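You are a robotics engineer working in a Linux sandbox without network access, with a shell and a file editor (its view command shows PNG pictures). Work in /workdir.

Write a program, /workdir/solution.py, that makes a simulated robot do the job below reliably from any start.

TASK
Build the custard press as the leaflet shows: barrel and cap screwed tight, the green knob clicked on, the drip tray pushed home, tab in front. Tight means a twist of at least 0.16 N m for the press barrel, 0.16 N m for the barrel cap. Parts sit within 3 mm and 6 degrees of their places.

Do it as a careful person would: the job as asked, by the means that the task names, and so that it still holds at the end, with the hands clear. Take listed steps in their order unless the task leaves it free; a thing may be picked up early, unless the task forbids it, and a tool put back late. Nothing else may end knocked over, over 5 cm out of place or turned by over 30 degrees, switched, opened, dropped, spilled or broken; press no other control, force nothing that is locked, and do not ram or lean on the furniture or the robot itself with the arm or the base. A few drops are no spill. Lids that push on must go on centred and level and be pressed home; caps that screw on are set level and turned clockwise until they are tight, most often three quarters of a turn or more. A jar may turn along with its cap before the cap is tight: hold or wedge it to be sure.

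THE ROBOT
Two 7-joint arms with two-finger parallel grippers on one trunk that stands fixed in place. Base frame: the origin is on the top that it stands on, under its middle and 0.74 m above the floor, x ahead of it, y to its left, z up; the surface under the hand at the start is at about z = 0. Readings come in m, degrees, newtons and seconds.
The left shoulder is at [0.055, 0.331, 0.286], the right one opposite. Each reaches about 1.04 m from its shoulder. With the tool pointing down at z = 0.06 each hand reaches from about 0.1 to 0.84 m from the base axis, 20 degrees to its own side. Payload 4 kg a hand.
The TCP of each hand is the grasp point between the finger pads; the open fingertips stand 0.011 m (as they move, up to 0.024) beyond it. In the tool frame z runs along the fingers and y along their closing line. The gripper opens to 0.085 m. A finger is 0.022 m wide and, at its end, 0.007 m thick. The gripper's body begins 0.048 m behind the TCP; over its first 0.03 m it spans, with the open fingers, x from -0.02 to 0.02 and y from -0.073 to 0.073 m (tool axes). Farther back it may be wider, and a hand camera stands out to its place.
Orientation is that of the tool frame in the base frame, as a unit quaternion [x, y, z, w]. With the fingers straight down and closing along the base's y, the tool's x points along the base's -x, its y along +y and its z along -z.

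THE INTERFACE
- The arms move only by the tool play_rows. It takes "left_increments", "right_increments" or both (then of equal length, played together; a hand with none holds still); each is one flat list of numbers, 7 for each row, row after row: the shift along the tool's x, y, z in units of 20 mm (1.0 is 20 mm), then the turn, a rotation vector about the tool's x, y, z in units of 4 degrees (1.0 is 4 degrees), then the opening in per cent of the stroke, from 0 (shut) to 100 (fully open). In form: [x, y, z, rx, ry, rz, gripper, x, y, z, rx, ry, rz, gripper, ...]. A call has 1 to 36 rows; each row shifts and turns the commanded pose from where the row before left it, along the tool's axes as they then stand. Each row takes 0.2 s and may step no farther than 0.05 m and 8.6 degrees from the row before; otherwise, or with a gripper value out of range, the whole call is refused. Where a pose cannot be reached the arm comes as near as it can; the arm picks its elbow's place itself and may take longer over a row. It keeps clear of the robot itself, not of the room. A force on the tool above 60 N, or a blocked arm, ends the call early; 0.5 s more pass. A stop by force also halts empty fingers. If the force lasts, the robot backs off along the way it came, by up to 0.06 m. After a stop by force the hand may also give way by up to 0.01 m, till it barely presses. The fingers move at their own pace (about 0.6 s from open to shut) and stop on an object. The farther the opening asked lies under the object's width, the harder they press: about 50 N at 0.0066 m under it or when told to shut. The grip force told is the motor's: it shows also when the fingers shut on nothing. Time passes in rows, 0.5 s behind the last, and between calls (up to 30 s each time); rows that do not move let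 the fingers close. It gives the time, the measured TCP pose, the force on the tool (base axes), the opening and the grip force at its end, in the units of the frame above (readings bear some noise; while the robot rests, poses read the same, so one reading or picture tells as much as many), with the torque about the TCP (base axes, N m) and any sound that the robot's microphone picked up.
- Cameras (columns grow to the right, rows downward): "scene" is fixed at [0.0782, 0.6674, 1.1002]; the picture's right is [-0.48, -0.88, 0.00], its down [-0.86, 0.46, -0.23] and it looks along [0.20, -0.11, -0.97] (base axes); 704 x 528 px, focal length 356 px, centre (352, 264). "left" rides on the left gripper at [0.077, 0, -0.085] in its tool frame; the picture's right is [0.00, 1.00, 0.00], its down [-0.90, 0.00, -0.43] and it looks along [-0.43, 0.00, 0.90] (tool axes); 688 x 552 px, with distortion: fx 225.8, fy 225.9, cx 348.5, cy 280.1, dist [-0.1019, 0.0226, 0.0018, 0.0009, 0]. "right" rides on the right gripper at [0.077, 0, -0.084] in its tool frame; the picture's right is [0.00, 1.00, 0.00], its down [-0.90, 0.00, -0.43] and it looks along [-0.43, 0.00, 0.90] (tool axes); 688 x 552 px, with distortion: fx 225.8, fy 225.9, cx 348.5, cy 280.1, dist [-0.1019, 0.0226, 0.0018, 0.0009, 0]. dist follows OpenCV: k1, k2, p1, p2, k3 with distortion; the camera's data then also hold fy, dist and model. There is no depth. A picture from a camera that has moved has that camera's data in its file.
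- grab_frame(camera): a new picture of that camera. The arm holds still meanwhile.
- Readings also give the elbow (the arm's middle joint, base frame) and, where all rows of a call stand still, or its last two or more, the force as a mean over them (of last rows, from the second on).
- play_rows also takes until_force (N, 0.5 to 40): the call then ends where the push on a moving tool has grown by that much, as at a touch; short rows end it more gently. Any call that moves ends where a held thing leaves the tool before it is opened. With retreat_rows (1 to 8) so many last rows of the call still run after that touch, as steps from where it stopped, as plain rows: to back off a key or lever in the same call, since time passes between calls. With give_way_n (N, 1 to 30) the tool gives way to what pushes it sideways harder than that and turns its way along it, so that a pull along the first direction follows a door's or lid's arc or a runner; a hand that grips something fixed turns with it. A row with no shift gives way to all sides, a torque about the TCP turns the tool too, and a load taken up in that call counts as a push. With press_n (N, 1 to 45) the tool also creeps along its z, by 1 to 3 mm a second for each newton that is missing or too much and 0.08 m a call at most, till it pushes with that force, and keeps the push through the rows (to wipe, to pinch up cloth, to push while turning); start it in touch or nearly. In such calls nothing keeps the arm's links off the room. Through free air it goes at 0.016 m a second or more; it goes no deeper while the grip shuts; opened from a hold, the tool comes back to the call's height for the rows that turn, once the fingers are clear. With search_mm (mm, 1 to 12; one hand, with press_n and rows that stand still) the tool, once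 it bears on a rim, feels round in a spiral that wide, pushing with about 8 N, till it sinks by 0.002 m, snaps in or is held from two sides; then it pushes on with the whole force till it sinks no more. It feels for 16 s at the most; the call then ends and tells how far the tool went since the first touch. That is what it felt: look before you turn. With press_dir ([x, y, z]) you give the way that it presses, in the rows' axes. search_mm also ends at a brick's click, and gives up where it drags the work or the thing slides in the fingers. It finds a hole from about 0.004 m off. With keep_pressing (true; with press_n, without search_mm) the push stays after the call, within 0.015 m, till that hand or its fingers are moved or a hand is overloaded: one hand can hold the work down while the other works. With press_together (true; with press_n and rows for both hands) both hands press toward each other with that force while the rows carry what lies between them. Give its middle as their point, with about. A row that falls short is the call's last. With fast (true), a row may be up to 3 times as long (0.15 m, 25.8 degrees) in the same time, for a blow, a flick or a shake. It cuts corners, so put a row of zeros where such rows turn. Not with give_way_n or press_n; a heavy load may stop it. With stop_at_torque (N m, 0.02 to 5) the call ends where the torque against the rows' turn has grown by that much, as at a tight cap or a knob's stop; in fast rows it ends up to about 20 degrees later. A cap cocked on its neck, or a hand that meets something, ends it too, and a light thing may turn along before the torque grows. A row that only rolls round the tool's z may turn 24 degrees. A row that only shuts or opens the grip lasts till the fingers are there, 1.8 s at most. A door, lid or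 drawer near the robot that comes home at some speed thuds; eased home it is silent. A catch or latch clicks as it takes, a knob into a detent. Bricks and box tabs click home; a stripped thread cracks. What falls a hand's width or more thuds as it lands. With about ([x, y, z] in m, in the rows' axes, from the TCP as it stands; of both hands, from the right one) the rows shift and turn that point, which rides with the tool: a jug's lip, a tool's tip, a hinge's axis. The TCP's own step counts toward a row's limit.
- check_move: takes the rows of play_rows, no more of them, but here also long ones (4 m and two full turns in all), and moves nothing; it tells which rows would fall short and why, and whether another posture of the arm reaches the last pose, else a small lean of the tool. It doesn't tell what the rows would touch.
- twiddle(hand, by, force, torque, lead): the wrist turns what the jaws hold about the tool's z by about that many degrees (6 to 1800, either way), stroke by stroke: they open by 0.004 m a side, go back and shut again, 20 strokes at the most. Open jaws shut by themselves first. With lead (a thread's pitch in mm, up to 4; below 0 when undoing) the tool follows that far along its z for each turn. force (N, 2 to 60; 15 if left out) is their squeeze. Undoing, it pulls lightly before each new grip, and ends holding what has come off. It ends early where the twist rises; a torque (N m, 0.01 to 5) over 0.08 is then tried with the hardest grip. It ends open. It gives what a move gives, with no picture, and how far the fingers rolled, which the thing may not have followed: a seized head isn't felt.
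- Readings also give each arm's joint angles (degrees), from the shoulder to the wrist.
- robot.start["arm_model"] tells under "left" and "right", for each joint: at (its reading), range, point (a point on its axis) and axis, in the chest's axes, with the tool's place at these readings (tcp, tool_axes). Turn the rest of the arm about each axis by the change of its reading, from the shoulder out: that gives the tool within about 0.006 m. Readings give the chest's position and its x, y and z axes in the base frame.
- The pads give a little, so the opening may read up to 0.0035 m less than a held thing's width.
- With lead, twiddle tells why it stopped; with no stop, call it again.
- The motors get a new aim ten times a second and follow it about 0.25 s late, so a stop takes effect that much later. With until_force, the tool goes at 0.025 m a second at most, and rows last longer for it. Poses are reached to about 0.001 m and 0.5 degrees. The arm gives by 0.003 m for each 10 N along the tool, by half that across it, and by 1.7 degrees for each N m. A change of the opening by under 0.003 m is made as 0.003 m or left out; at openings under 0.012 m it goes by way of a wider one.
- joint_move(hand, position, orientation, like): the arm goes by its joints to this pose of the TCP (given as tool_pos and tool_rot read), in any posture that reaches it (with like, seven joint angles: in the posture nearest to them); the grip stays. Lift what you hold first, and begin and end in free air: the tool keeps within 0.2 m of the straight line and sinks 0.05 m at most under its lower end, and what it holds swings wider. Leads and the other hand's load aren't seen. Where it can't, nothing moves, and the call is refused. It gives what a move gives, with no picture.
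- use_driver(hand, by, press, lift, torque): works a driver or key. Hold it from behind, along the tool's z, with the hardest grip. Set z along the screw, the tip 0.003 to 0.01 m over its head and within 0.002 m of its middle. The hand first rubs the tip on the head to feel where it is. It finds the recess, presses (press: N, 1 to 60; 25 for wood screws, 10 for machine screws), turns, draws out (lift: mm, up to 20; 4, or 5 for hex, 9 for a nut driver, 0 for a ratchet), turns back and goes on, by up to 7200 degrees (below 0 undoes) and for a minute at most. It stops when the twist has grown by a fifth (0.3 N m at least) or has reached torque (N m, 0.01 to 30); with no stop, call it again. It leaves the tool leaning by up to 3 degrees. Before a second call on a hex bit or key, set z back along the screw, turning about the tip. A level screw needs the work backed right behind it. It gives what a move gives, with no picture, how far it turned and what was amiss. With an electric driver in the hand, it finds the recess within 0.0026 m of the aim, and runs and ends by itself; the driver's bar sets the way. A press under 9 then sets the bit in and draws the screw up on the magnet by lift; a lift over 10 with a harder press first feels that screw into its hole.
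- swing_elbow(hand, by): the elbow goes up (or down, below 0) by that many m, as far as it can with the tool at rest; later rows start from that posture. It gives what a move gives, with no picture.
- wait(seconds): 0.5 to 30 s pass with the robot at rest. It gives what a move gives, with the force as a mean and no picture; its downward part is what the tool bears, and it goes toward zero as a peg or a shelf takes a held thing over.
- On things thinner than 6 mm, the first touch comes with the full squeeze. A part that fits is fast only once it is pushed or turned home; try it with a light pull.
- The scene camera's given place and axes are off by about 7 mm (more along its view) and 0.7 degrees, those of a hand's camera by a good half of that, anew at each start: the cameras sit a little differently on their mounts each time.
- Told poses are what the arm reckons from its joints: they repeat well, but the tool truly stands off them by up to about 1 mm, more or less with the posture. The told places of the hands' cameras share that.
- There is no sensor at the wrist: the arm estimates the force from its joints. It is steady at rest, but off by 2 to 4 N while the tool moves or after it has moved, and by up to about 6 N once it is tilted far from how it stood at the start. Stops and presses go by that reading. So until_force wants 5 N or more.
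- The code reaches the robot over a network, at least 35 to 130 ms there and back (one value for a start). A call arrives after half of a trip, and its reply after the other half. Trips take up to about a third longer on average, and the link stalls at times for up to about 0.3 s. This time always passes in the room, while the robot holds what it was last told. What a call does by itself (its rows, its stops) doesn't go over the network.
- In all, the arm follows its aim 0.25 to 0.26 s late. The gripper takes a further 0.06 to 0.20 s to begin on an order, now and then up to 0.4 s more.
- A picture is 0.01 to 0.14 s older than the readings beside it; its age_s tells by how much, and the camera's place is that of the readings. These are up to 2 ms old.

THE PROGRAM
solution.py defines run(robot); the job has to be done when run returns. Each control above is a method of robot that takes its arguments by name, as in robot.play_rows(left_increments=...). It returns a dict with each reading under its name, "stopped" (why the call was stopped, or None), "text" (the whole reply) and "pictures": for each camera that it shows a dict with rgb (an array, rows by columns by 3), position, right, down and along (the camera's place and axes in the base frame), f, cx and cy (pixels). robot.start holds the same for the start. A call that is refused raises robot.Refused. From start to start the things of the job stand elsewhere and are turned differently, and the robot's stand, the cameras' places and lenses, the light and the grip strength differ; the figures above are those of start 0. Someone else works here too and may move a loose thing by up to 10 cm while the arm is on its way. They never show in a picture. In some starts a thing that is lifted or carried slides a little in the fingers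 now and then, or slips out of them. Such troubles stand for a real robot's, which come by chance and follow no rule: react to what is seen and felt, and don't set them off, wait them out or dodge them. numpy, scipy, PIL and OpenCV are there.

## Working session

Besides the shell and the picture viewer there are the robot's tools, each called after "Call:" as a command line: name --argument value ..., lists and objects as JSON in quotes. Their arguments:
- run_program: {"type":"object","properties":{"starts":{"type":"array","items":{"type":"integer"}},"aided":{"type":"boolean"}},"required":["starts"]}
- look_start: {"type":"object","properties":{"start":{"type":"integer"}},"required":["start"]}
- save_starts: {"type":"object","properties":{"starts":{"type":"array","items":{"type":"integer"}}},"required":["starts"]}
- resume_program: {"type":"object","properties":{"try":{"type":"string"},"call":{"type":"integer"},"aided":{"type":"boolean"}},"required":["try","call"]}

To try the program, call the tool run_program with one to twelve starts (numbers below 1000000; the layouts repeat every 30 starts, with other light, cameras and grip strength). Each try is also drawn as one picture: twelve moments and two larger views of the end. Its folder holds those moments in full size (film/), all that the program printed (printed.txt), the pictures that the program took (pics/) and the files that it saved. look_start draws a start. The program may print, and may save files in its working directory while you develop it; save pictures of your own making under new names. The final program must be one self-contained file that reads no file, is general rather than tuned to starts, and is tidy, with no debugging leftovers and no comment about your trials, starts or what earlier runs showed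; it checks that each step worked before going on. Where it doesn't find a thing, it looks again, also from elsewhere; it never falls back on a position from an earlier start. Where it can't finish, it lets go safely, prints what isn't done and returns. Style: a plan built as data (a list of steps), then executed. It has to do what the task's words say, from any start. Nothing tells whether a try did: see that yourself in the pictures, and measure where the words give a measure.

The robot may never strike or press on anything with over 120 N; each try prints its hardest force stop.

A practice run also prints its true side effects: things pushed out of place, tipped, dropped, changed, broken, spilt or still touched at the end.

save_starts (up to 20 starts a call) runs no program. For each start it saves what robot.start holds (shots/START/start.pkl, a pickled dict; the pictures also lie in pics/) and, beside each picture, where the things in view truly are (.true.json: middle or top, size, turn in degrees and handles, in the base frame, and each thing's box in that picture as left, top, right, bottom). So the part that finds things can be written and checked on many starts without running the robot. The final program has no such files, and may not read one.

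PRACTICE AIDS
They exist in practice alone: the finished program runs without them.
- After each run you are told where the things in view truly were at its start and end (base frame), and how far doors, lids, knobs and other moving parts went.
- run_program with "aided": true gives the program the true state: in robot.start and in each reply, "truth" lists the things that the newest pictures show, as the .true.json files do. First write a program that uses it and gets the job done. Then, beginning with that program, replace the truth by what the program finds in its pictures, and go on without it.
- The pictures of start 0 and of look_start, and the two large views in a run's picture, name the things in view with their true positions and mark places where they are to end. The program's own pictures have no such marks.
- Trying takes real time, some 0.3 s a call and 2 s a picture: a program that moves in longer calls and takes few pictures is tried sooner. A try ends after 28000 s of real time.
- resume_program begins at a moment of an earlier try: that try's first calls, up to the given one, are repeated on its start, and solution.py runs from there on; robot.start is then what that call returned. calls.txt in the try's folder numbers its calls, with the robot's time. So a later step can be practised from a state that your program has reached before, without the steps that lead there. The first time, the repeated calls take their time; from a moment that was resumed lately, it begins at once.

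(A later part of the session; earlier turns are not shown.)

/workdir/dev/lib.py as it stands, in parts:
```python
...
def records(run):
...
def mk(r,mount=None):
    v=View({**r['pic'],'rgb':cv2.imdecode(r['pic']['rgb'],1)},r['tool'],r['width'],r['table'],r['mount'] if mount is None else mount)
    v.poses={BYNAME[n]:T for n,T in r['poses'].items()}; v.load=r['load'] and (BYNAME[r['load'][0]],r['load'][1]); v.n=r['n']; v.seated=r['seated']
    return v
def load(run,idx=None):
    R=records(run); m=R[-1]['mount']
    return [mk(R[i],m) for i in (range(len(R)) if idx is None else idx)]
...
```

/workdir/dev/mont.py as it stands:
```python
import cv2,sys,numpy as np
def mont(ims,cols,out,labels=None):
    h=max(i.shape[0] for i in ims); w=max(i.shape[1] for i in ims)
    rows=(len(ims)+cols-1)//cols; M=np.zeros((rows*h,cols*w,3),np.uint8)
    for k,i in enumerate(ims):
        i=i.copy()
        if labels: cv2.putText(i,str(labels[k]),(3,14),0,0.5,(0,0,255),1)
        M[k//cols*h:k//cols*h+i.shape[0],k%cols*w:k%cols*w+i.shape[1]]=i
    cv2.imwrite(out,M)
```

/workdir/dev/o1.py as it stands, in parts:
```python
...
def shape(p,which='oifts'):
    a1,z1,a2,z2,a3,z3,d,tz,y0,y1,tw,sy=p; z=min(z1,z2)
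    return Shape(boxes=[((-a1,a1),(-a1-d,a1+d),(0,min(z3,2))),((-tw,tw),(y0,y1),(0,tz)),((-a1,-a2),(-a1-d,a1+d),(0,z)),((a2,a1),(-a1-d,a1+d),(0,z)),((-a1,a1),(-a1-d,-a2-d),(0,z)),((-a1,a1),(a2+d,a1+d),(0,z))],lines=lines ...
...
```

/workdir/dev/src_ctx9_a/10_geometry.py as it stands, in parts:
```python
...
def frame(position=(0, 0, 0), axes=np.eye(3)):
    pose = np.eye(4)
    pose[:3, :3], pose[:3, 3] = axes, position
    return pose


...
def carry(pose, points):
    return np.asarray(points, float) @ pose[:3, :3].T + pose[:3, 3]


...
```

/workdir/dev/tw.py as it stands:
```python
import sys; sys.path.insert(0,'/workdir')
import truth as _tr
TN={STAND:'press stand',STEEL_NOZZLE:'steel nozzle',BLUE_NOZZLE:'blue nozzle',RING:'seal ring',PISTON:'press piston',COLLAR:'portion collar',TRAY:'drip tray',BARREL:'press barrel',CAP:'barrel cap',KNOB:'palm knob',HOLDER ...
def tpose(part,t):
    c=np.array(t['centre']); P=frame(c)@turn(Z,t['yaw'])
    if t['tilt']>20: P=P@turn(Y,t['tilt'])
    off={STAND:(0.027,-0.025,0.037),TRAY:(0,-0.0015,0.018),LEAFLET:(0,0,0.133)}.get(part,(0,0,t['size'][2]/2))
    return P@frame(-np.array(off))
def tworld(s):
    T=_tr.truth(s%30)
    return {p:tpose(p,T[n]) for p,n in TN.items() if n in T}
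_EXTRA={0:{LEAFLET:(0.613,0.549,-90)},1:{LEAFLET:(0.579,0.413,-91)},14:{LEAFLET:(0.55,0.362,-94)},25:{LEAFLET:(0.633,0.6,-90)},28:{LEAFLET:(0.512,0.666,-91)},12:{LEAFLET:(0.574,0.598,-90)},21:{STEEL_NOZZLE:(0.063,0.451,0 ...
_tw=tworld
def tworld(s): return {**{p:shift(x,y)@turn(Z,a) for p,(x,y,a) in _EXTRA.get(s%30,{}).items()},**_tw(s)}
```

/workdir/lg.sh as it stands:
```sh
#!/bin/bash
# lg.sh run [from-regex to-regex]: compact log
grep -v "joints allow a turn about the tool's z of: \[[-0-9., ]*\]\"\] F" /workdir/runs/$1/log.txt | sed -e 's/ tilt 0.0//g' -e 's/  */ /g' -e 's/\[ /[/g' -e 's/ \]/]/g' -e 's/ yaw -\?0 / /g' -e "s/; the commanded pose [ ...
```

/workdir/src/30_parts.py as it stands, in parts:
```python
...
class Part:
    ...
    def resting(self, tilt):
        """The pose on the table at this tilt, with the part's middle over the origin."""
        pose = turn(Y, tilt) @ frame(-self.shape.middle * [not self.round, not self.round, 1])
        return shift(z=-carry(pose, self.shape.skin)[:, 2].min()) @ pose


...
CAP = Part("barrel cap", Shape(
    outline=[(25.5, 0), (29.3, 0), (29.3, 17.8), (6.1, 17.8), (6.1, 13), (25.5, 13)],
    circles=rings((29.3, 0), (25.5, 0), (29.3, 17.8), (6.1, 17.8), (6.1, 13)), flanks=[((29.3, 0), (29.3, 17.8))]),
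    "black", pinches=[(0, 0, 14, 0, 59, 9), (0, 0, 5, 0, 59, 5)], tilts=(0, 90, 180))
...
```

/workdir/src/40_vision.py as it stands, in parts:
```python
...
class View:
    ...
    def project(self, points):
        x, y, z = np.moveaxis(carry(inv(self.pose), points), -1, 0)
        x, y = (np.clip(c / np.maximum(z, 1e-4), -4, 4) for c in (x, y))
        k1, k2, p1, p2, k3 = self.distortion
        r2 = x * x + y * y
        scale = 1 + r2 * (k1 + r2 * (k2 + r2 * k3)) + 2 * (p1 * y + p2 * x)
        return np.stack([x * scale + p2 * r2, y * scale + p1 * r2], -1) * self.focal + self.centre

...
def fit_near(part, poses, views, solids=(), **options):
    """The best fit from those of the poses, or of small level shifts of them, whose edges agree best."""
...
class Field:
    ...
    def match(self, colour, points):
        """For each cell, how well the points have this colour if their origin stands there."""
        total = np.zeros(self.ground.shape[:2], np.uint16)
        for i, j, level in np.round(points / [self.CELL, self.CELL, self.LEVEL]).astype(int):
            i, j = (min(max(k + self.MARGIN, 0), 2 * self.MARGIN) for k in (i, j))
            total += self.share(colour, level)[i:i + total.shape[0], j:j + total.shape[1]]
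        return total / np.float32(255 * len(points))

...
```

```bash
cd /workdir && cat dev/lib.py dev/mv.py dev/trace.py dev/ed.py; cat dev/x5.py; ls runs | tail -30
```

```text
import sys,pickle,glob,time,os; sys.path.insert(0,'/workdir/dev'); os.environ['OMP_NUM_THREADS']=os.environ['OPENBLAS_NUM_THREADS']='1'
from mont import mont
for f in sorted(glob.glob('/workdir/src/[1-8]*.py')): exec(compile(open(f).read(),f,'exec'))
exec(open('/workdir/dev/tw.py').read())
cv2.setNumThreads(1)
np.set_printoptions(precision=1,suppress=True,linewidth=170)
BYNAME={p.name:p for p in TN}
def records(run):
    out=[]
    with open(f'/workdir/runs/{run}/views.pkl','rb') as f:
        while True:
            try: out.append(pickle.load(f))
            except (EOFError,pickle.UnpicklingError): break
    if norm(out[0]['mount'][:3,3])<0.02:
        Ms=[inv(r['tool'])@camera_pose(r['pic']) for r in out[:14]]; M=Ms[0]@nudge(np.mean([np.r_[(inv(Ms[0])@m)[:3,3],rotation_between(Ms[0],m)] for m in Ms],0))
        for r in out: r['mount']=M@r['mount']
    return out
def mk(r,mount=None):
    v=View({**r['pic'],'rgb':cv2.imdecode(r['pic']['rgb'],1)},r['tool'],r['width'],r['table'],r['mount'] if mount is None else mount)
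    v.poses={BYNAME[n]:T for n,T in r['poses'].items()}; v.load=r['load'] and (BYNAME[r['load'][0]],r['load'][1]); v.n=r['n']; v.seated=r['seated']
    return v
def load(run,idx=None):
    R=records(run); m=R[-1]['mount']
    return [mk(R[i],m) for i in (range(len(R)) if idx is None else idx)]
def ab(T): return '%s tilt %.1f yaw %.0f' % (T[:3, 3] * 1000, angle(T[:3, 2], Z), heading(T[:3, 0]))
PAL=dict(table=(60,90,60),cream=(230,220,150),grey=(170,170,190),paper=(255,255,255),black=(40,40,90),wood=(150,100,50),red=(255,0,0),orange=(255,150,0),green=(0,255,0),blue=(0,80,255))
def labimg(v):
    im=np.zeros(v.rgb.shape,np.uint8); im[v.labels>0]=(120,0,120)
    for n,c in PAL.items(): im[v.labels&BIT[n]>0]=c[::-1]
    im[v.labels==0]=v.rgb[v.labels==0][:,::-1]//2+20
    return im
def overlay(v,items,zoom=1,crop=None,solids=()):
    lo,hi=np.array([0,0]),np.array(v.rgb.shape[1::-1]); U=[np.zeros((0,2))]
    for p,T in items: U.append(v.marks(p.shape,T,[(q.shape,W) for q,W in items if q is not p]+list(solids))[1])
    U=np.vstack(U)
    if isinstance(crop,tuple): lo,hi=np.array(crop[:2]),np.array(crop[2:])
    elif crop and len(U): lo=np.maximum(U.min(0)-crop,0).astype(int); hi=(U.max(0)+crop).astype(int)
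    im=cv2.resize(v.rgb[lo[1]:hi[1],lo[0]:hi[0],::-1],None,fx=zoom,fy=zoom,interpolation=cv2.INTER_CUBIC)
    for u in (U-lo+0.5)*zoom-0.5: cv2.circle(im,tuple(np.round(u).astype(int)),1 if zoom>1 else 0,(255,0,255),-1)
    return im
def known(v): return list(v.poses.items())+([(v.load[0],v.tool@v.load[1])] if v.load else [])
def survey_of(run):
    """(views of the first survey, truth poses)"""
    s=int(run.split('start')[1])
    if os.path.exists(f'/workdir/runs/{run}/views.pkl'):
        R=[]
        with open(f'/workdir/runs/{run}/views.pkl','rb') as f:
            for _ in range(10): R.append(pickle.load(f))
        return [mk(r,inv(R[0]['tool'])@camera_pose(R[0]['pic'])) for r in R],tworld(s)
    V=[]
    for d in pickle.load(open(f'/workdir/runs/{run}/shots.pkl','rb')):
        if d['cam']!='left': continue
        st=d['state']; tool=frame(st['left_tool_pos'],Rotation.from_quat(st['left_tool_rot']).as_matrix()); c=table_colour(d['pic']['rgb'])
        V.append(View(d['pic'],tool,st['left_gripper_width'],c if c is not None else V[-1].table,inv(V[0].tool)@V[0].pose if V else inv(tool)@camera_pose(d['pic'])))
    return V[:10],tworld(s)
class FakeArm: shoulder=np.array([0.06,0.33,0.286])
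def offline(W=None):
    w=Assembler.__new__(Assembler); w.arm=FakeArm; w.poses,w.seated,w.lost,w.guides={},{},{},{}; w.planner=Planner(w.arm,w.poses); w.load=None; w.mount=np.eye(4); return w
# mv.py run:pic,pic ... [-s scale] [-r] [-l] [-z zoom]
exec(open('/workdir/dev/lib.py').read())
a=sys.argv[1:]; zoom=1; sc=1; crop=None; raw='-r' in a; lab='-l' in a; a=[x for x in a if x not in('-r','-l')]; cy=330
if '-y' in a: i=a.index('-y'); cy=int(a[i+1]); del a[i:i+2]
if '-z' in a: i=a.index('-z'); zoom=int(a[i+1]); crop=(344-344//zoom,cy-276//zoom,344+344//zoom,cy+276//zoom); del a[i:i+2]
if '-s' in a: i=a.index('-s'); sc=float(a[i+1]); del a[i:i+2]
ims,labs=[],[]
for x in a:
    run,p=x.split(':'); idx=[int(k)-1 for k in p.split(',')]
    for i,v in zip(idx,load(run,idx)):
        im=labimg(v) if lab else overlay(v,[] if raw else known(v),zoom,crop)
        ims.append(cv2.resize(im,None,fx=sc,fy=sc,interpolation=cv2.INTER_AREA)); labs.append(f'{run[4:]} p{i+1}')
mont(ims,min(len(ims),4 if sc<0.8 and len(ims)>6 else 2 if len(ims)<5 else 3),'/workdir/v/a.png',labs)
# dev tracing: wraps methods, logs to log.txt, dumps view meta
import resource, os, time, pickle, functools
np.set_printoptions(precision=1, suppress=True, linewidth=200)
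cv2.setNumThreads(1)
_J = open('joints.txt', 'w', buffering=1); _F = open('log.txt', 'w', buffering=1); _S = dict(n=0, d=0, w=None, pics=0, last=None)
def _log(*a):
    w = _S['w']; print('[%d p%d %.0fs c%.0f]' % (_S['n'], _S['pics'], w.link.readings['time'] if w else 0, time.process_time()), ' ' * _S['d'], *a, file=_F)
def _rel(T):
    w = _S['w']; U = inv(w.poses[STAND]) @ T if STAND in w.poses else T
    return '%s tilt %.1f' % (U[:3, 3] * 1000, angle(U[:3, 2], Z))
def _ab(p, T): return '%s tilt %.1f yaw %.0f' % (T[:3, 3] * 1000, angle(T[:3, 2], Z), heading(T[:3, 0]))
def _wrap(cls, name, after=None, before=None, quiet=False):
    f = getattr(cls, name)
    @functools.wraps(f)
    def g(self, *a, **k):
        if isinstance(self, Worker): _S['w'] = self
        tag = ' '.join(x.name if isinstance(x, Part) else x.part.name if hasattr(x, 'way') else '' for x in a).strip()
        pre = before(self, *a, **k) if before else None
        if not quiet: _log(name, tag); _S['d'] += 1
        try: r = f(self, *a, **k)
        except Trouble as e:
            if not quiet or after: _log('!!', name, e)
            raise
        finally:
            if not quiet: _S['d'] -= 1
        if after:
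            t = after(self, r, pre, *a, **k)
            if t: _log(name, tag, '->', t)
        return r
    setattr(cls, name, g)
_call = Link.call
def _counted(self, control, **k):
    _S['n'] += 1
    try: r = _call(self, control, **k)
    except self.robot.Refused as e: _log('!! REFUSED', control, e, np.array(k.get('like', []))); raise
    if control != 'grab_frame':
        print(_S['n'], control, np.round(r['left_joint angles']).astype(int), np.array(r['left_tool_pos']) * 1000, 'w %.1f' % (r['left_gripper_width'] * 1000), 'F', np.array(r['left_ft_force']), np.round(r['right_joint angles']).astype(int) if _S['n'] < 4 else '', file=_J)
        t = [l for l in r['text'].split('\n') if l and not l.startswith(('left_', 'right_', 'chest', 'time', 'left joints', 'hardest press', 'stops so far'))]
        if t: _log('  .', control, {a: b for a, b in k.items() if 'incr' not in a and a not in ('press_dir', 'position', 'orientation', 'like', 'hand')}, t, 'F', np.array(r['left_ft_force']))
    return r
Link.call = _counted
_fit = fit
_FITS = []
def fit(part, *a, **k):
    r = _fit(part, *a, **k); _FITS.append((part, r)); del _FITS[:-60]; return r
_meta = open('views.pkl', 'wb')
def _look(s, v, pre):
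    _S['pics'] += 1
    pickle.dump(dict(n=_S['n'], pic={**s.link.readings['pictures']['left'], 'rgb': cv2.imencode('.png', v.rgb)[1]}, tool=v.tool, width=v.width, table=v.table, mount=s.mount,
                     poses={p.name: T for p, T in s.poses.items()}, seated=[p.name for p in s.seated], load=s.load and (s.load[0].name, s.load[1]), truth=s.link.readings.get('truth')), _meta); _meta.flush()
_wrap(Worker, 'look', _look, quiet=True)
for n in ('take_stock', 'survey', 'find', 'refresh'): _wrap(Worker, n)
for n in ('assemble', 'pick', 'set_down', 'push_home', 'centre_ring', 'screw_tight', 'click_on', 'recover', 'press_from_above'): _wrap(Assembler, n)
_wrap(Worker, 'calibrate', lambda s, r, p, st, v: 'q %.2f mount %s %s stand %s' % (st.quality, s.mount[:3, 3] * 1000, rotation_between(inv(s.arm.pose) @ camera_pose(s.link.readings['pictures']['left']), s.mount) * 10, _ab(STAND, st.pose)), quiet=True)
_wrap(Worker, 'sightings', lambda s, r, p, part, f: ' | '.join('%.2f %s' % (x.quality, _ab(part, x.pose)) for x in r[:2]) + ' next ' + str([round(float(x.quality), 2) for x in r[2:5]]), quiet=True)
_wrap(Worker, 'locate', lambda s, r, p, part, *a: '%s %s' % (r, _ab(part, s.poses[part]) if r else ''), quiet=True)
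_wrap(Worker, 'confirm', lambda s, r, p, part, v, **k: '%s q %.2f moved %s' % (r, max(_FITS[-1][1].quality, 0), (s.poses[part] - p)[:2, 3] * 1000) if not r or _FITS[-1][1].quality < 0.5 or norm((s.poses[part] - p)[:2, 3]) > 0.0009 else None, lambda s, part, v, **k: s.poses[part], quiet=True)
_TN = {'stand':'press stand','piston':'press piston','collar':'portion collar','barrel':'press barrel','knob':'palm knob'}
def _true(part):
    t = _S['w'].link.readings.get('truth') or []
    t = t.get('things', []) if isinstance(t, dict) else t
    return next((x for x in t if x['name'] == _TN.get(part.name, part.name)), None)
def _insp(s, r, p, v):
    part = s.load[0]; T = s.load[1]; t = _true(part)
    d = '%s p%.1f' % ((carry(T, part.shape.middle) - carry(p, part.shape.middle)) * 1000, rotation_between(np.eye(4), T @ inv(p))[1])
    err = '' if not t else 'ERR %s tilt %s' % ((carry(T, part.shape.middle) - carry(inv(v.tool), t['centre'])) * 1000, t['tilt'])
    return 'q %s took %s at %s %s' % (' '.join('%.2f' % x[1].quality for x in _FITS[1:3]), d, _rel(v.tool @ T), err)
def _pre(s, v): _FITS.clear(); return s.load[1]
_wrap(Assembler, 'inspect', _insp, _pre, quiet=True)
_wrap(Assembler, 'grasp', lambda s, r, p, part, t: 'cost %.1f lean %.0f/%.0f w %.1f held %s' % (t.cost, angle(t.pick[:3, 2], -Z), angle(t.grip.pose[:3, 2], -Z), s.arm.width * 1000, s.load[1][:3, 3] * 1000), quiet=True)
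_wrap(Assembler, 'insert', lambda s, r, p, st: _rel(s.arm.pose @ s.load[1]))
_wrap(Arm, 'press', lambda s, r, p, *a, **k: _rel(s.pose @ _S['w'].load[1]) if _S['w'].load else None, quiet=True)
_chk = Assembler.check
def _check(s, step):
    try: _chk(s, step)
    finally: _log('check', step.part.name, *['q %.2f %s' % (x.quality, _rel(x.pose)) for _, x in _FITS[-2:]], 'MB', resource.getrusage(0).ru_maxrss // 1024)
Assembler.check = _check
def sub(p,*pairs):
    p='/workdir/'+p; s=open(p).read()
    for a,b in zip(pairs[::2],pairs[1::2]):
        assert s.count(a)==1,(p,a,s.count(a)); s=s.replace(a,b)
    open(p,'w').write(s)
def cut(p,a,b,new):
    p='/workdir/'+p; s=open(p).read(); assert s.count(a)==1,(a,s.count(a)); i=s.index(a); j=s.index(b,i) if b else len(s); open(p,'w').write(s[:i]+new+s[j:])
V,A,PL,W,PN,PT,TR='src/40_vision.py','src/50_arm.py','src/60_planner.py','src/70_worker.py','src/80_plan.py','src/30_parts.py','dev/trace.py'
_stock = Worker.take_stock
def _mess(self):
    _stock(self)
    rng = np.random.default_rng(int(abs(self.poses[STAND][0, 3]) * 1e5))
    parts = [KNOB, CAP, STEEL_NOZZLE, BLUE_NOZZLE, BARREL, COLLAR, PISTON]
    for i in rng.choice(7, 2, replace=False, p=[.28, .28, .12, .12, .08, .06, .06]):
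        part = parts[i]
        try:
            self.find(part)
            for tilt in (90,) if part in (COLLAR, PISTON) else (86, 150):
                t = None
                for spot in self.planner.free_spots(part, self.poses[part][:3, 3], 5):
                    t = self.planner.transfer(part, self.poses[part], on_table(resting_at(spot, part, tilt)[::2]))
                    if t: break
                _log('MESS', part.name, tilt, t and (round(float(t.cost), 1), _ab(part, t.target)))
                if not t: break
                self.relocate(part, t._replace(target=shift(z=-LEEWAY) @ t.target)); _log('MESSED', part.name, _ab(part, self.poses[part]))
        except Trouble as e:
            _log('MESS trouble', e); self.recover()
Assembler.take_stock = _mess
032_start85
032_start88
032_start89
033_start25
034_start66
034_start79
034_start83
034_start85
035_start30
035_start32
035_start33
035_start34
035_start36
035_start37
035_start38
035_start39
035_start40
035_start42
035_start43
035_start45
036_start46
036_start47
036_start49
036_start50
036_start52
036_start53
036_start54
036_start55
036_start56
036_start58
```

```bash
cd /workdir && ./lg.sh 036_start52 | grep -n -i "cap" | head -60
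```

```text
12:[69 p14 108s] sightings barrel cap -> 0.83 [505.7 225.5 0.] | 0.45 [505.8 225.5 17.8] tilt 180.0 yaw 180
18:[69 p14 108s] find barrel cap
19:[77 p16 139s] sightings barrel cap -> 0.79 [505.7 225.9 0.] | 0.44 [505.7 225.9 17.8] tilt 180.0 yaw -180
20:[77 p16 139s] locate barrel cap -> True [505.7 225.9 0.] yaw 0
21:[77 p16 139s] MESS barrel cap 86 (3.6, '[517.5 242.4 33.2] tilt 86.0 yaw 19')
22:[77 p16 139s] pick barrel cap
23:[82 p17 152s] confirm barrel cap -> True q 0.76 moved [-1. -0.9]
26:[85 p18 156s] confirm barrel cap -> True q 0.50 moved [-0.3 -0.5]
27:[90 p19 160s] grasp barrel cap -> cost 3.6 lean 45/45 w 58.4 held [10.2 -0.6 19.9]
31:[101 p21 183s] find barrel cap
32:[110 p23 194s] sightings barrel cap -> 0.62 [510.9 240.5 29.3] tilt 90.0 yaw 120 | 0.08 [497.9 265.5 0.]
33:[110 p23 194s] locate barrel cap -> True [510.9 240.5 29.3] tilt 90.0 yaw 120
34:[110 p23 194s] MESSED barrel cap [510.9 240.5 29.3] tilt 90.0 yaw 120
35:[110 p23 194s] MESS barrel cap 150 (2.9, '[515.2 246.3 34.1] tilt 150.0 yaw 97')
36:[110 p23 194s] pick barrel cap
37:[114 p24 202s] confirm barrel cap -> True q 0.54 moved [0.4 -1.3]
38:[117 p25 206s] confirm barrel cap -> True q 0.49 moved [-0.8 1.4]
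39:[122 p26 210s] grasp barrel cap -> cost 2.9 lean 25/115 w 57.1 held [12.3 -0.2 3.6]
44:[134 p28 231s] find barrel cap
45:[142 p30 242s] sightings barrel cap -> 0.79 [508.1 252. 17.8] tilt 180.0 yaw -180 | 0.77 [508. 252.1 0.]
46:[142 p30 242s] locate barrel cap -> True [508.1 252. 17.8] tilt 180.0 yaw -180
47:[142 p30 242s] MESSED barrel cap [508.1 252. 17.8] tilt 180.0 yaw -180
166:[552 p114 942s] assemble barrel cap
167:[552 p114 942s] find barrel cap
168:[560 p116 950s] sightings barrel cap -> 0.80 [507.8 251.9 0.] | 0.79 [507.8 252. 17.8] tilt 180.0 yaw 180
169:[560 p116 950s] locate barrel cap -> True [507.8 251.9 0.] yaw -0
170:[560 p116 950s] pick barrel cap
171:[572 p119 970s] grasp barrel cap -> cost 0.3 lean 0/0 w 58.7 held [-0.1 -0.3 24.]
173:[574 p120 972s] insert barrel cap
180:[587 p122 1008s] insert barrel cap -> [-0.9 -0.5 160.9] tilt 0.2
187:[594 p122 1370s] !! assemble the barrel cap does not get tight
189:[596 p122 1374s] assemble barrel cap
190:[596 p122 1374s] find barrel cap
191:[604 p124 1384s] sightings barrel cap -> 0.24 [382.9 200.2 17.8] tilt 180.0 yaw -180 | 0.12 [270.2 252.6 64.3] tilt 90.0 yaw -128
192:[604 p124 1384s] locate barrel cap -> True [309.6 256.6 162.1] yaw -44
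193:[616 p127 1402s] grasp barrel cap -> cost 0.1 lean 0/0 w 58.1 held [0.2 -0.3 23.5]
200:[623 p127 1765s] !! assemble the barrel cap does not get tight
202:[625 p127 1769s] assemble barrel cap
203:[625 p127 1769s] find barrel cap
204:[633 p129 1780s] sightings barrel cap -> 0.22 [293.5 250.1 35.] | 0.15 [370.7 193.4 13.]
205:[633 p129 1780s] locate barrel cap -> True [310.2 256.4 162.4] tilt 0.9 yaw -44
206:[645 p132 1798s] grasp barrel cap -> cost 0.0 lean 0/0 w 57.1 held [0.4 -0.3 24.3]
213:[652 p132 2173s] !! assemble the barrel cap does not get tight
215:[654 p132 2176s] assemble barrel cap
216:[654 p132 2176s] find barrel cap
217:[662 p134 2185s] sightings barrel cap -> 0.13 [310.1 208.4 95.3] tilt 90.0 yaw -134 | 0.06 [293.4 219.5 52.8] tilt 180.0 yaw -180
218:[662 p134 2185s] locate barrel cap -> True [309.7 257.8 161.9] yaw -44
219:[666 p135 2192s] confirm barrel cap -> True q 0.74 moved [-0.8 1.1]
220:[674 p137 2200s] grasp barrel cap -> cost 0.1 lean 0/0 w 58.4 held [-0. -0.2 24.1]
227:[681 p137 2563s] !! assemble the barrel cap does not get tight
229:[683 p137 2566s] assemble barrel cap
230:[683 p137 2566s] find barrel cap
231:[691 p139 2578s] sightings barrel cap -> 0.15 [337.5 306.9 42.3] tilt 90.0 yaw -130 | 0.14 [271.9 253.6 42.3] tilt 90.0 yaw -133
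232:[691 p139 2578s] locate barrel cap -> True [310.3 256.2 162.3] yaw -44
233:[703 p142 2597s] grasp barrel cap -> cost 0.0 lean 0/0 w 58.7 held [-0.2 -0.3 24.]
240:[710 p142 2958s] !! assemble the barrel cap does not get tight
242:[712 p142 2961s] assemble barrel cap
243:[712 p142 2961s] find barrel cap
244:[720 p144 2972s] sightings barrel cap -> 0.20 [366.7 191.2 13.] | 0.20 [292.4 250. 35.]
245:[720 p144 2972s] locate barrel cap -> True [309. 256.5 162.3] yaw -44
```

```bash
cd /workdir && cat > dev/c1.py <<'E'
exec(open('/workdir/dev/lib.py').read())
ims,labs=[],[]
for run,ps in [('036_start52',[15,16,115,116]),('036_start56',[98,99]),('036_start46',[104,105]),('036_start47',[29,30]),('036_start50',[29,30]),('036_start55',[29,30]),('036_start52',[117,118])]:
    for p,v in zip(ps,load(run,[p-1 for p in ps])):
        T=v.poses.get(CAP)
        if T is None: continue
        c=v.project(carry(T,CAP.shape.middle)).astype(int); r=60
        im=cv2.getRectSubPix(v.rgb,(2*r,2*r),tuple(map(float,c)))
        im=np.uint8(255*(im/255.)**0.6)
        ims.append(cv2.resize(im[...,::-1],None,fx=2.6,fy=2.6,interpolation=cv2.INTER_CUBIC)); labs.append(f'{run[4:]} p{p}')
mont(ims,4,'/workdir/v/a.png',labs)
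E
python dev/c1.py
```

```text
(no output)
```

View /workdir/v/a.png

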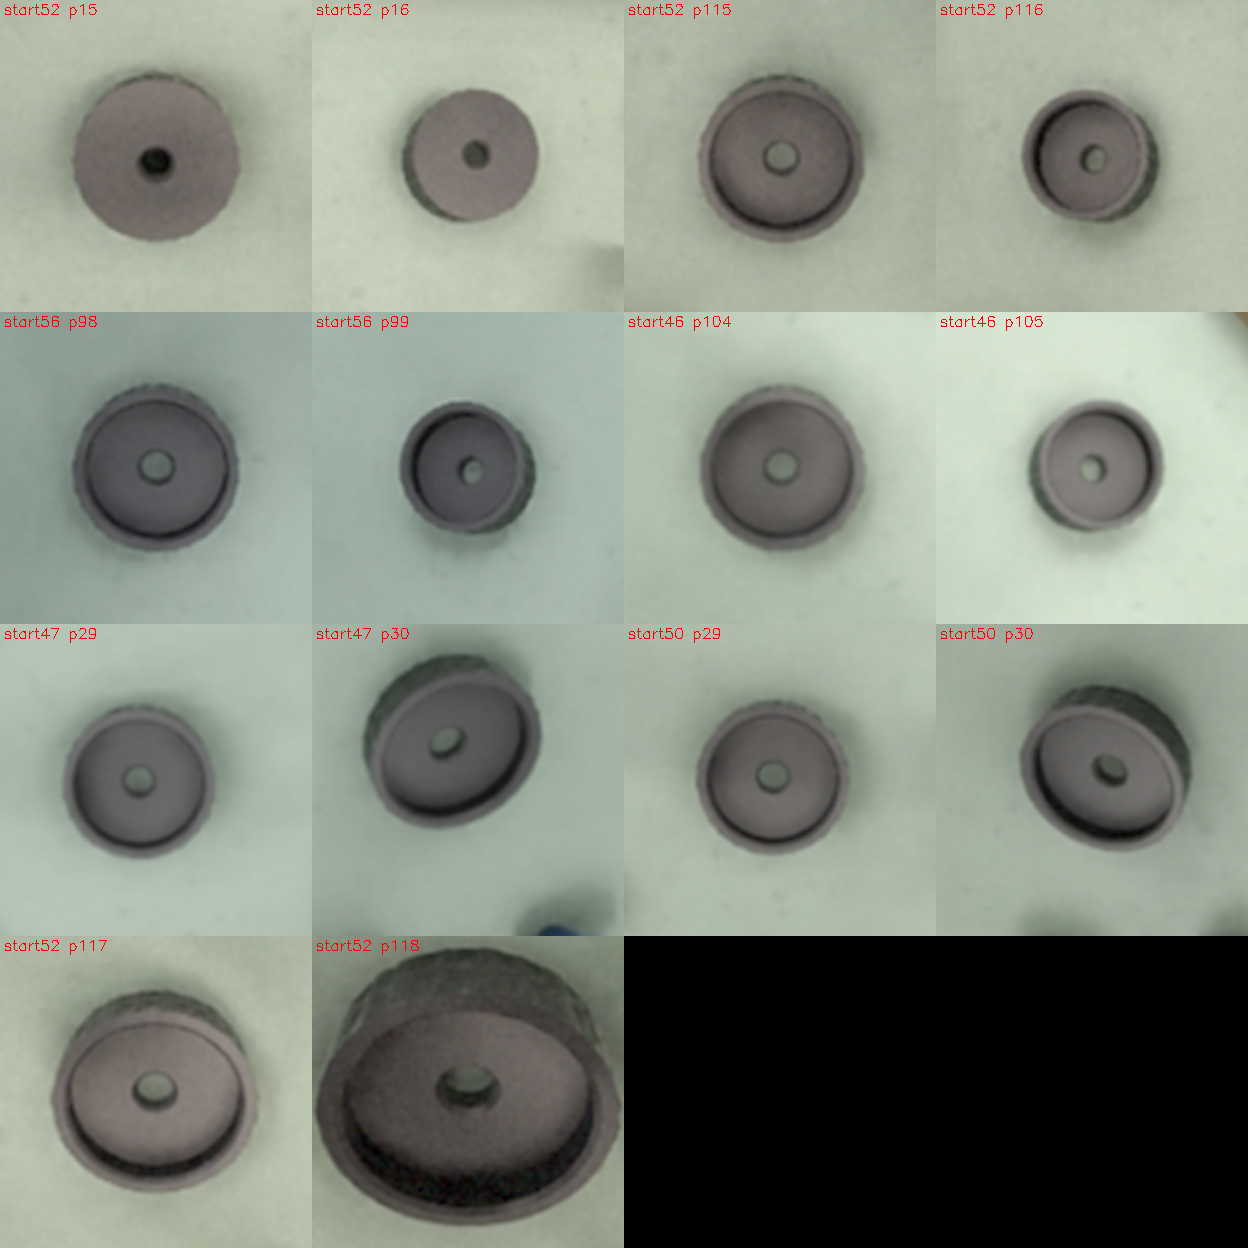

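```bash
cd /workdir && for r in runs/03[2-6]_*; do grep -h "insert barrel cap ->" $r/log.txt | sed -E 's/.*-> //' | tr '\n' ' '; done | tr -s ' ' | fold -w 200; echo; cat > dev/c2.py <<'E'
exec(open('/workdir/dev/lib.py').read())
import re
for run in sys.argv[1:]:
    L=open(f'/workdir/runs/{run}/log.txt').read().split('\n'); R=None
    for l in L:
        m=re.match(r'\[\d+ p(\d+) .*locate barrel cap -> True \[([^\]]*)\]',l)
        if not m or float(m.group(2).split()[2])>40: continue
        R=R or records(run); p=int(m.group(1)); V=[mk(R[i]) for i in (p-2,p-1)]
        t=R[p-1].get('truth') or []; t=t.get('things',[]) if isinstance(t,dict) else t
        t=next((x for x in t if x['name']=='barrel cap'),None)
        if not t or 20<t['tilt']<160: continue
        out=[]
        for tilt in (0,180):
            s=fit_near(CAP,[frame(np.array(t['centre'])*[1,1,0])@CAP.resting(tilt)],V)
            out.append(s.quality)
        print(run,p,t['tilt'],'%.2f %.2f ratio %.2f'%(*out,out[1]/out[0]))
E
ls runs | grep -E "^03[2456]" | xargs -n 10 -P 4 python dev/c2.py | sort -k7 -n | awk '{print $1,$2,$3,$4,$5,$7}' | column -c 200
```

```text
[ -0.1 -0.2 157.7] tilt 0.2 [ 0.4 0.3 157.6] tilt 0.2 [ -0.1 -0.4 157.4] tilt 0.1 [ -0.3 0.7 157.5] tilt 0.2 [ -0.6 -0.3 160.6] tilt 0.2 [ -0.4 0.1 157.8] tilt 0.1 [ -0.3 0. 157.4] tilt 0.1 [ 0. 0.2 1
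57.5] tilt 0.1 [ -1. -0.2 158.1] tilt 0.2 [ -0.3 -0.1 158.2] tilt 0.3 [ -0.2 0.5 157.7] tilt 0.1 [ 0.1 -0.1 157.3] tilt 0.2 [ -0.3 0.6 157.7] tilt 0.1 [ 0.6 0. 158. ] tilt 0.1 [ -0.7 0.7 157.5] tilt 0
.1 [ 0.3 -0.7 157.4] tilt 0.1 [ -0.6 -0.4 157.6] tilt 0.1 [ -0.5 -0.2 159.5] tilt 0.3 [ -0. -0.3 157.3] tilt 0.1 [ 0.7 -0.5 157.8] tilt 0.3 [ -0.1 -0.6 157.4] tilt 0.1 [ -0.9 0.6 157.4] tilt 0.1 [ 0.6
 0.8 157.4] tilt 0.5 [ -0. 0.3 157.4] tilt 0.1 [ -0.4 -1. 157.6] tilt 0.1 [ -0.1 0. 157.4] tilt 0.1 [ 0.1 -0.4 157.8] tilt 0.5 [ 0.2 -0.1 157.2] tilt 0.0 [ 0.1 -0.4 157.4] tilt 0.2 [ -0.5 0.5 157.7] t
ilt 0.1 [ -0.9 -0.5 160.9] tilt 0.2 [ -0. -0.5 157.6] tilt 0.2 [ -0.2 -0. 157.6] tilt 0.1 [ -0.3 -0.2 157.7] tilt 0.1 [ 0.5 1.5 160.2] tilt 0.3 [ -0. 0.3 160.1] tilt 0.2 bash: column: command not found
```

```bash
cd /workdir && grep -E "insert barrel cap -> .* (159|16[0-9])\.[0-9]*\]" runs/0[23]*/log.txt; ls runs | grep -E "^03[2456]" | xargs -n 10 -P 4 python dev/c2.py | sort -k7 -n | awk '{printf "%s:%s %s %s %s %s | ", $1,$2,$3,$4,$5,$7} NR%4==0{print ""}'
```

```text
runs/032_start72/log.txt:[330 p95 693s c107]   insert barrel cap -> [ -0.6  -0.3 160.6] tilt 0.2
runs/035_start33/log.txt:[455 p96 884s c143]   insert barrel cap -> [ -0.5  -0.2 159.5] tilt 0.3
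runs/036_start52/log.txt:[587 p122 1008s c94]   insert barrel cap -> [ -0.9  -0.5 160.9] tilt 0.2
runs/036_start56/log.txt:[520 p105 894s c77]   insert barrel cap -> [  0.5   1.5 160.2] tilt 0.3
runs/036_start58/log.txt:[521 p107 873s c81]   insert barrel cap -> [ -0.    0.3 160.1] tilt 0.2
034_start79:77 0 0.76 0.39 0.51 | 035_start34:88 0 0.77 0.41 0.53 | 035_start37:96 0 0.84 0.45 0.53 | 032_start73:83 0 0.78 0.42 0.54 | 
032_start79:94 0 0.76 0.41 0.54 | 032_start84:82 0 0.81 0.44 0.54 | 032_start88:80 0 0.75 0.40 0.54 | 035_start34:16 0 0.79 0.43 0.54 | 
035_start37:16 0 0.81 0.44 0.54 | 035_start32:32 0 0.84 0.47 0.55 | 035_start33:90 0 0.76 0.42 0.55 | 035_start38:99 0 0.78 0.43 0.55 | 
035_start42:18 0 0.81 0.44 0.55 | 036_start58:101 0 0.75 0.41 0.55 | 032_start64:81 0 0.79 0.45 0.56 | 032_start66:81 0 0.85 0.47 0.56 | 
032_start71:86 0 0.78 0.44 0.56 | 032_start72:89 0 0.82 0.46 0.56 | 034_start66:77 0 0.72 0.40 0.56 | 034_start85:84 0 0.85 0.47 0.56 | 
035_start32:98 0 0.82 0.46 0.56 | 035_start45:99 0 0.79 0.44 0.56 | 036_start47:123 0 0.84 0.47 0.56 | 036_start49:96 0 0.81 0.46 0.56 | 
036_start54:116 0 0.81 0.46 0.56 | 036_start55:132 0 0.82 0.46 0.56 | 036_start56:19 0 0.81 0.45 0.56 | 032_start85:98 0 0.76 0.44 0.57 | 
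035_start30:105 0 0.81 0.46 0.57 | 035_start39:23 0 0.85 0.48 0.57 | 035_start40:112 0 0.82 0.46 0.57 | 035_start42:94 0 0.81 0.46 0.57 | 
035_start43:99 0 0.77 0.44 0.57 | 036_start46:128 0 0.83 0.48 0.57 | 036_start46:16 0 0.80 0.45 0.57 | 036_start50:16 0 0.81 0.46 0.57 | 
036_start53:110 0 0.79 0.45 0.57 | 036_start53:32 0 0.85 0.49 0.57 | 034_start83:115 0 0.85 0.49 0.58 | 035_start36:16 0 0.80 0.46 0.58 | 
035_start39:107 0 0.84 0.48 0.58 | 036_start47:16 0 0.85 0.49 0.58 | 036_start50:143 0 0.84 0.48 0.58 | 036_start52:16 0 0.79 0.46 0.58 | 
036_start55:18 0 0.83 0.48 0.58 | 032_start62:80 0 0.82 0.48 0.59 | 032_start62:98 0 0.79 0.48 0.60 | 035_start43:16 0 0.75 0.45 0.60 | 
035_start45:66 0 0.76 0.46 0.61 | 032_start89:87 0 0.81 0.50 0.62 | 035_start30:23 0 0.79 0.50 0.63 | 036_start53:73 0 0.74 0.47 0.64 | 
036_start46:105 180 0.78 0.76 0.98 | 036_start56:33 180 0.80 0.78 0.98 | 036_start47:30 180 0.77 0.77 1.00 | 036_start46:30 180 0.79 0.82 1.04 | 
036_start52:116 180 0.80 0.83 1.04 | 036_start56:99 180 0.79 0.82 1.05 | 036_start47:109 180 0.76 0.82 1.07 | 036_start52:30 180 0.77 0.83 1.07 | 
036_start46:114 180 0.73 0.78 1.08 | 036_start56:171 179 0.10 0.12 1.24 | 
```

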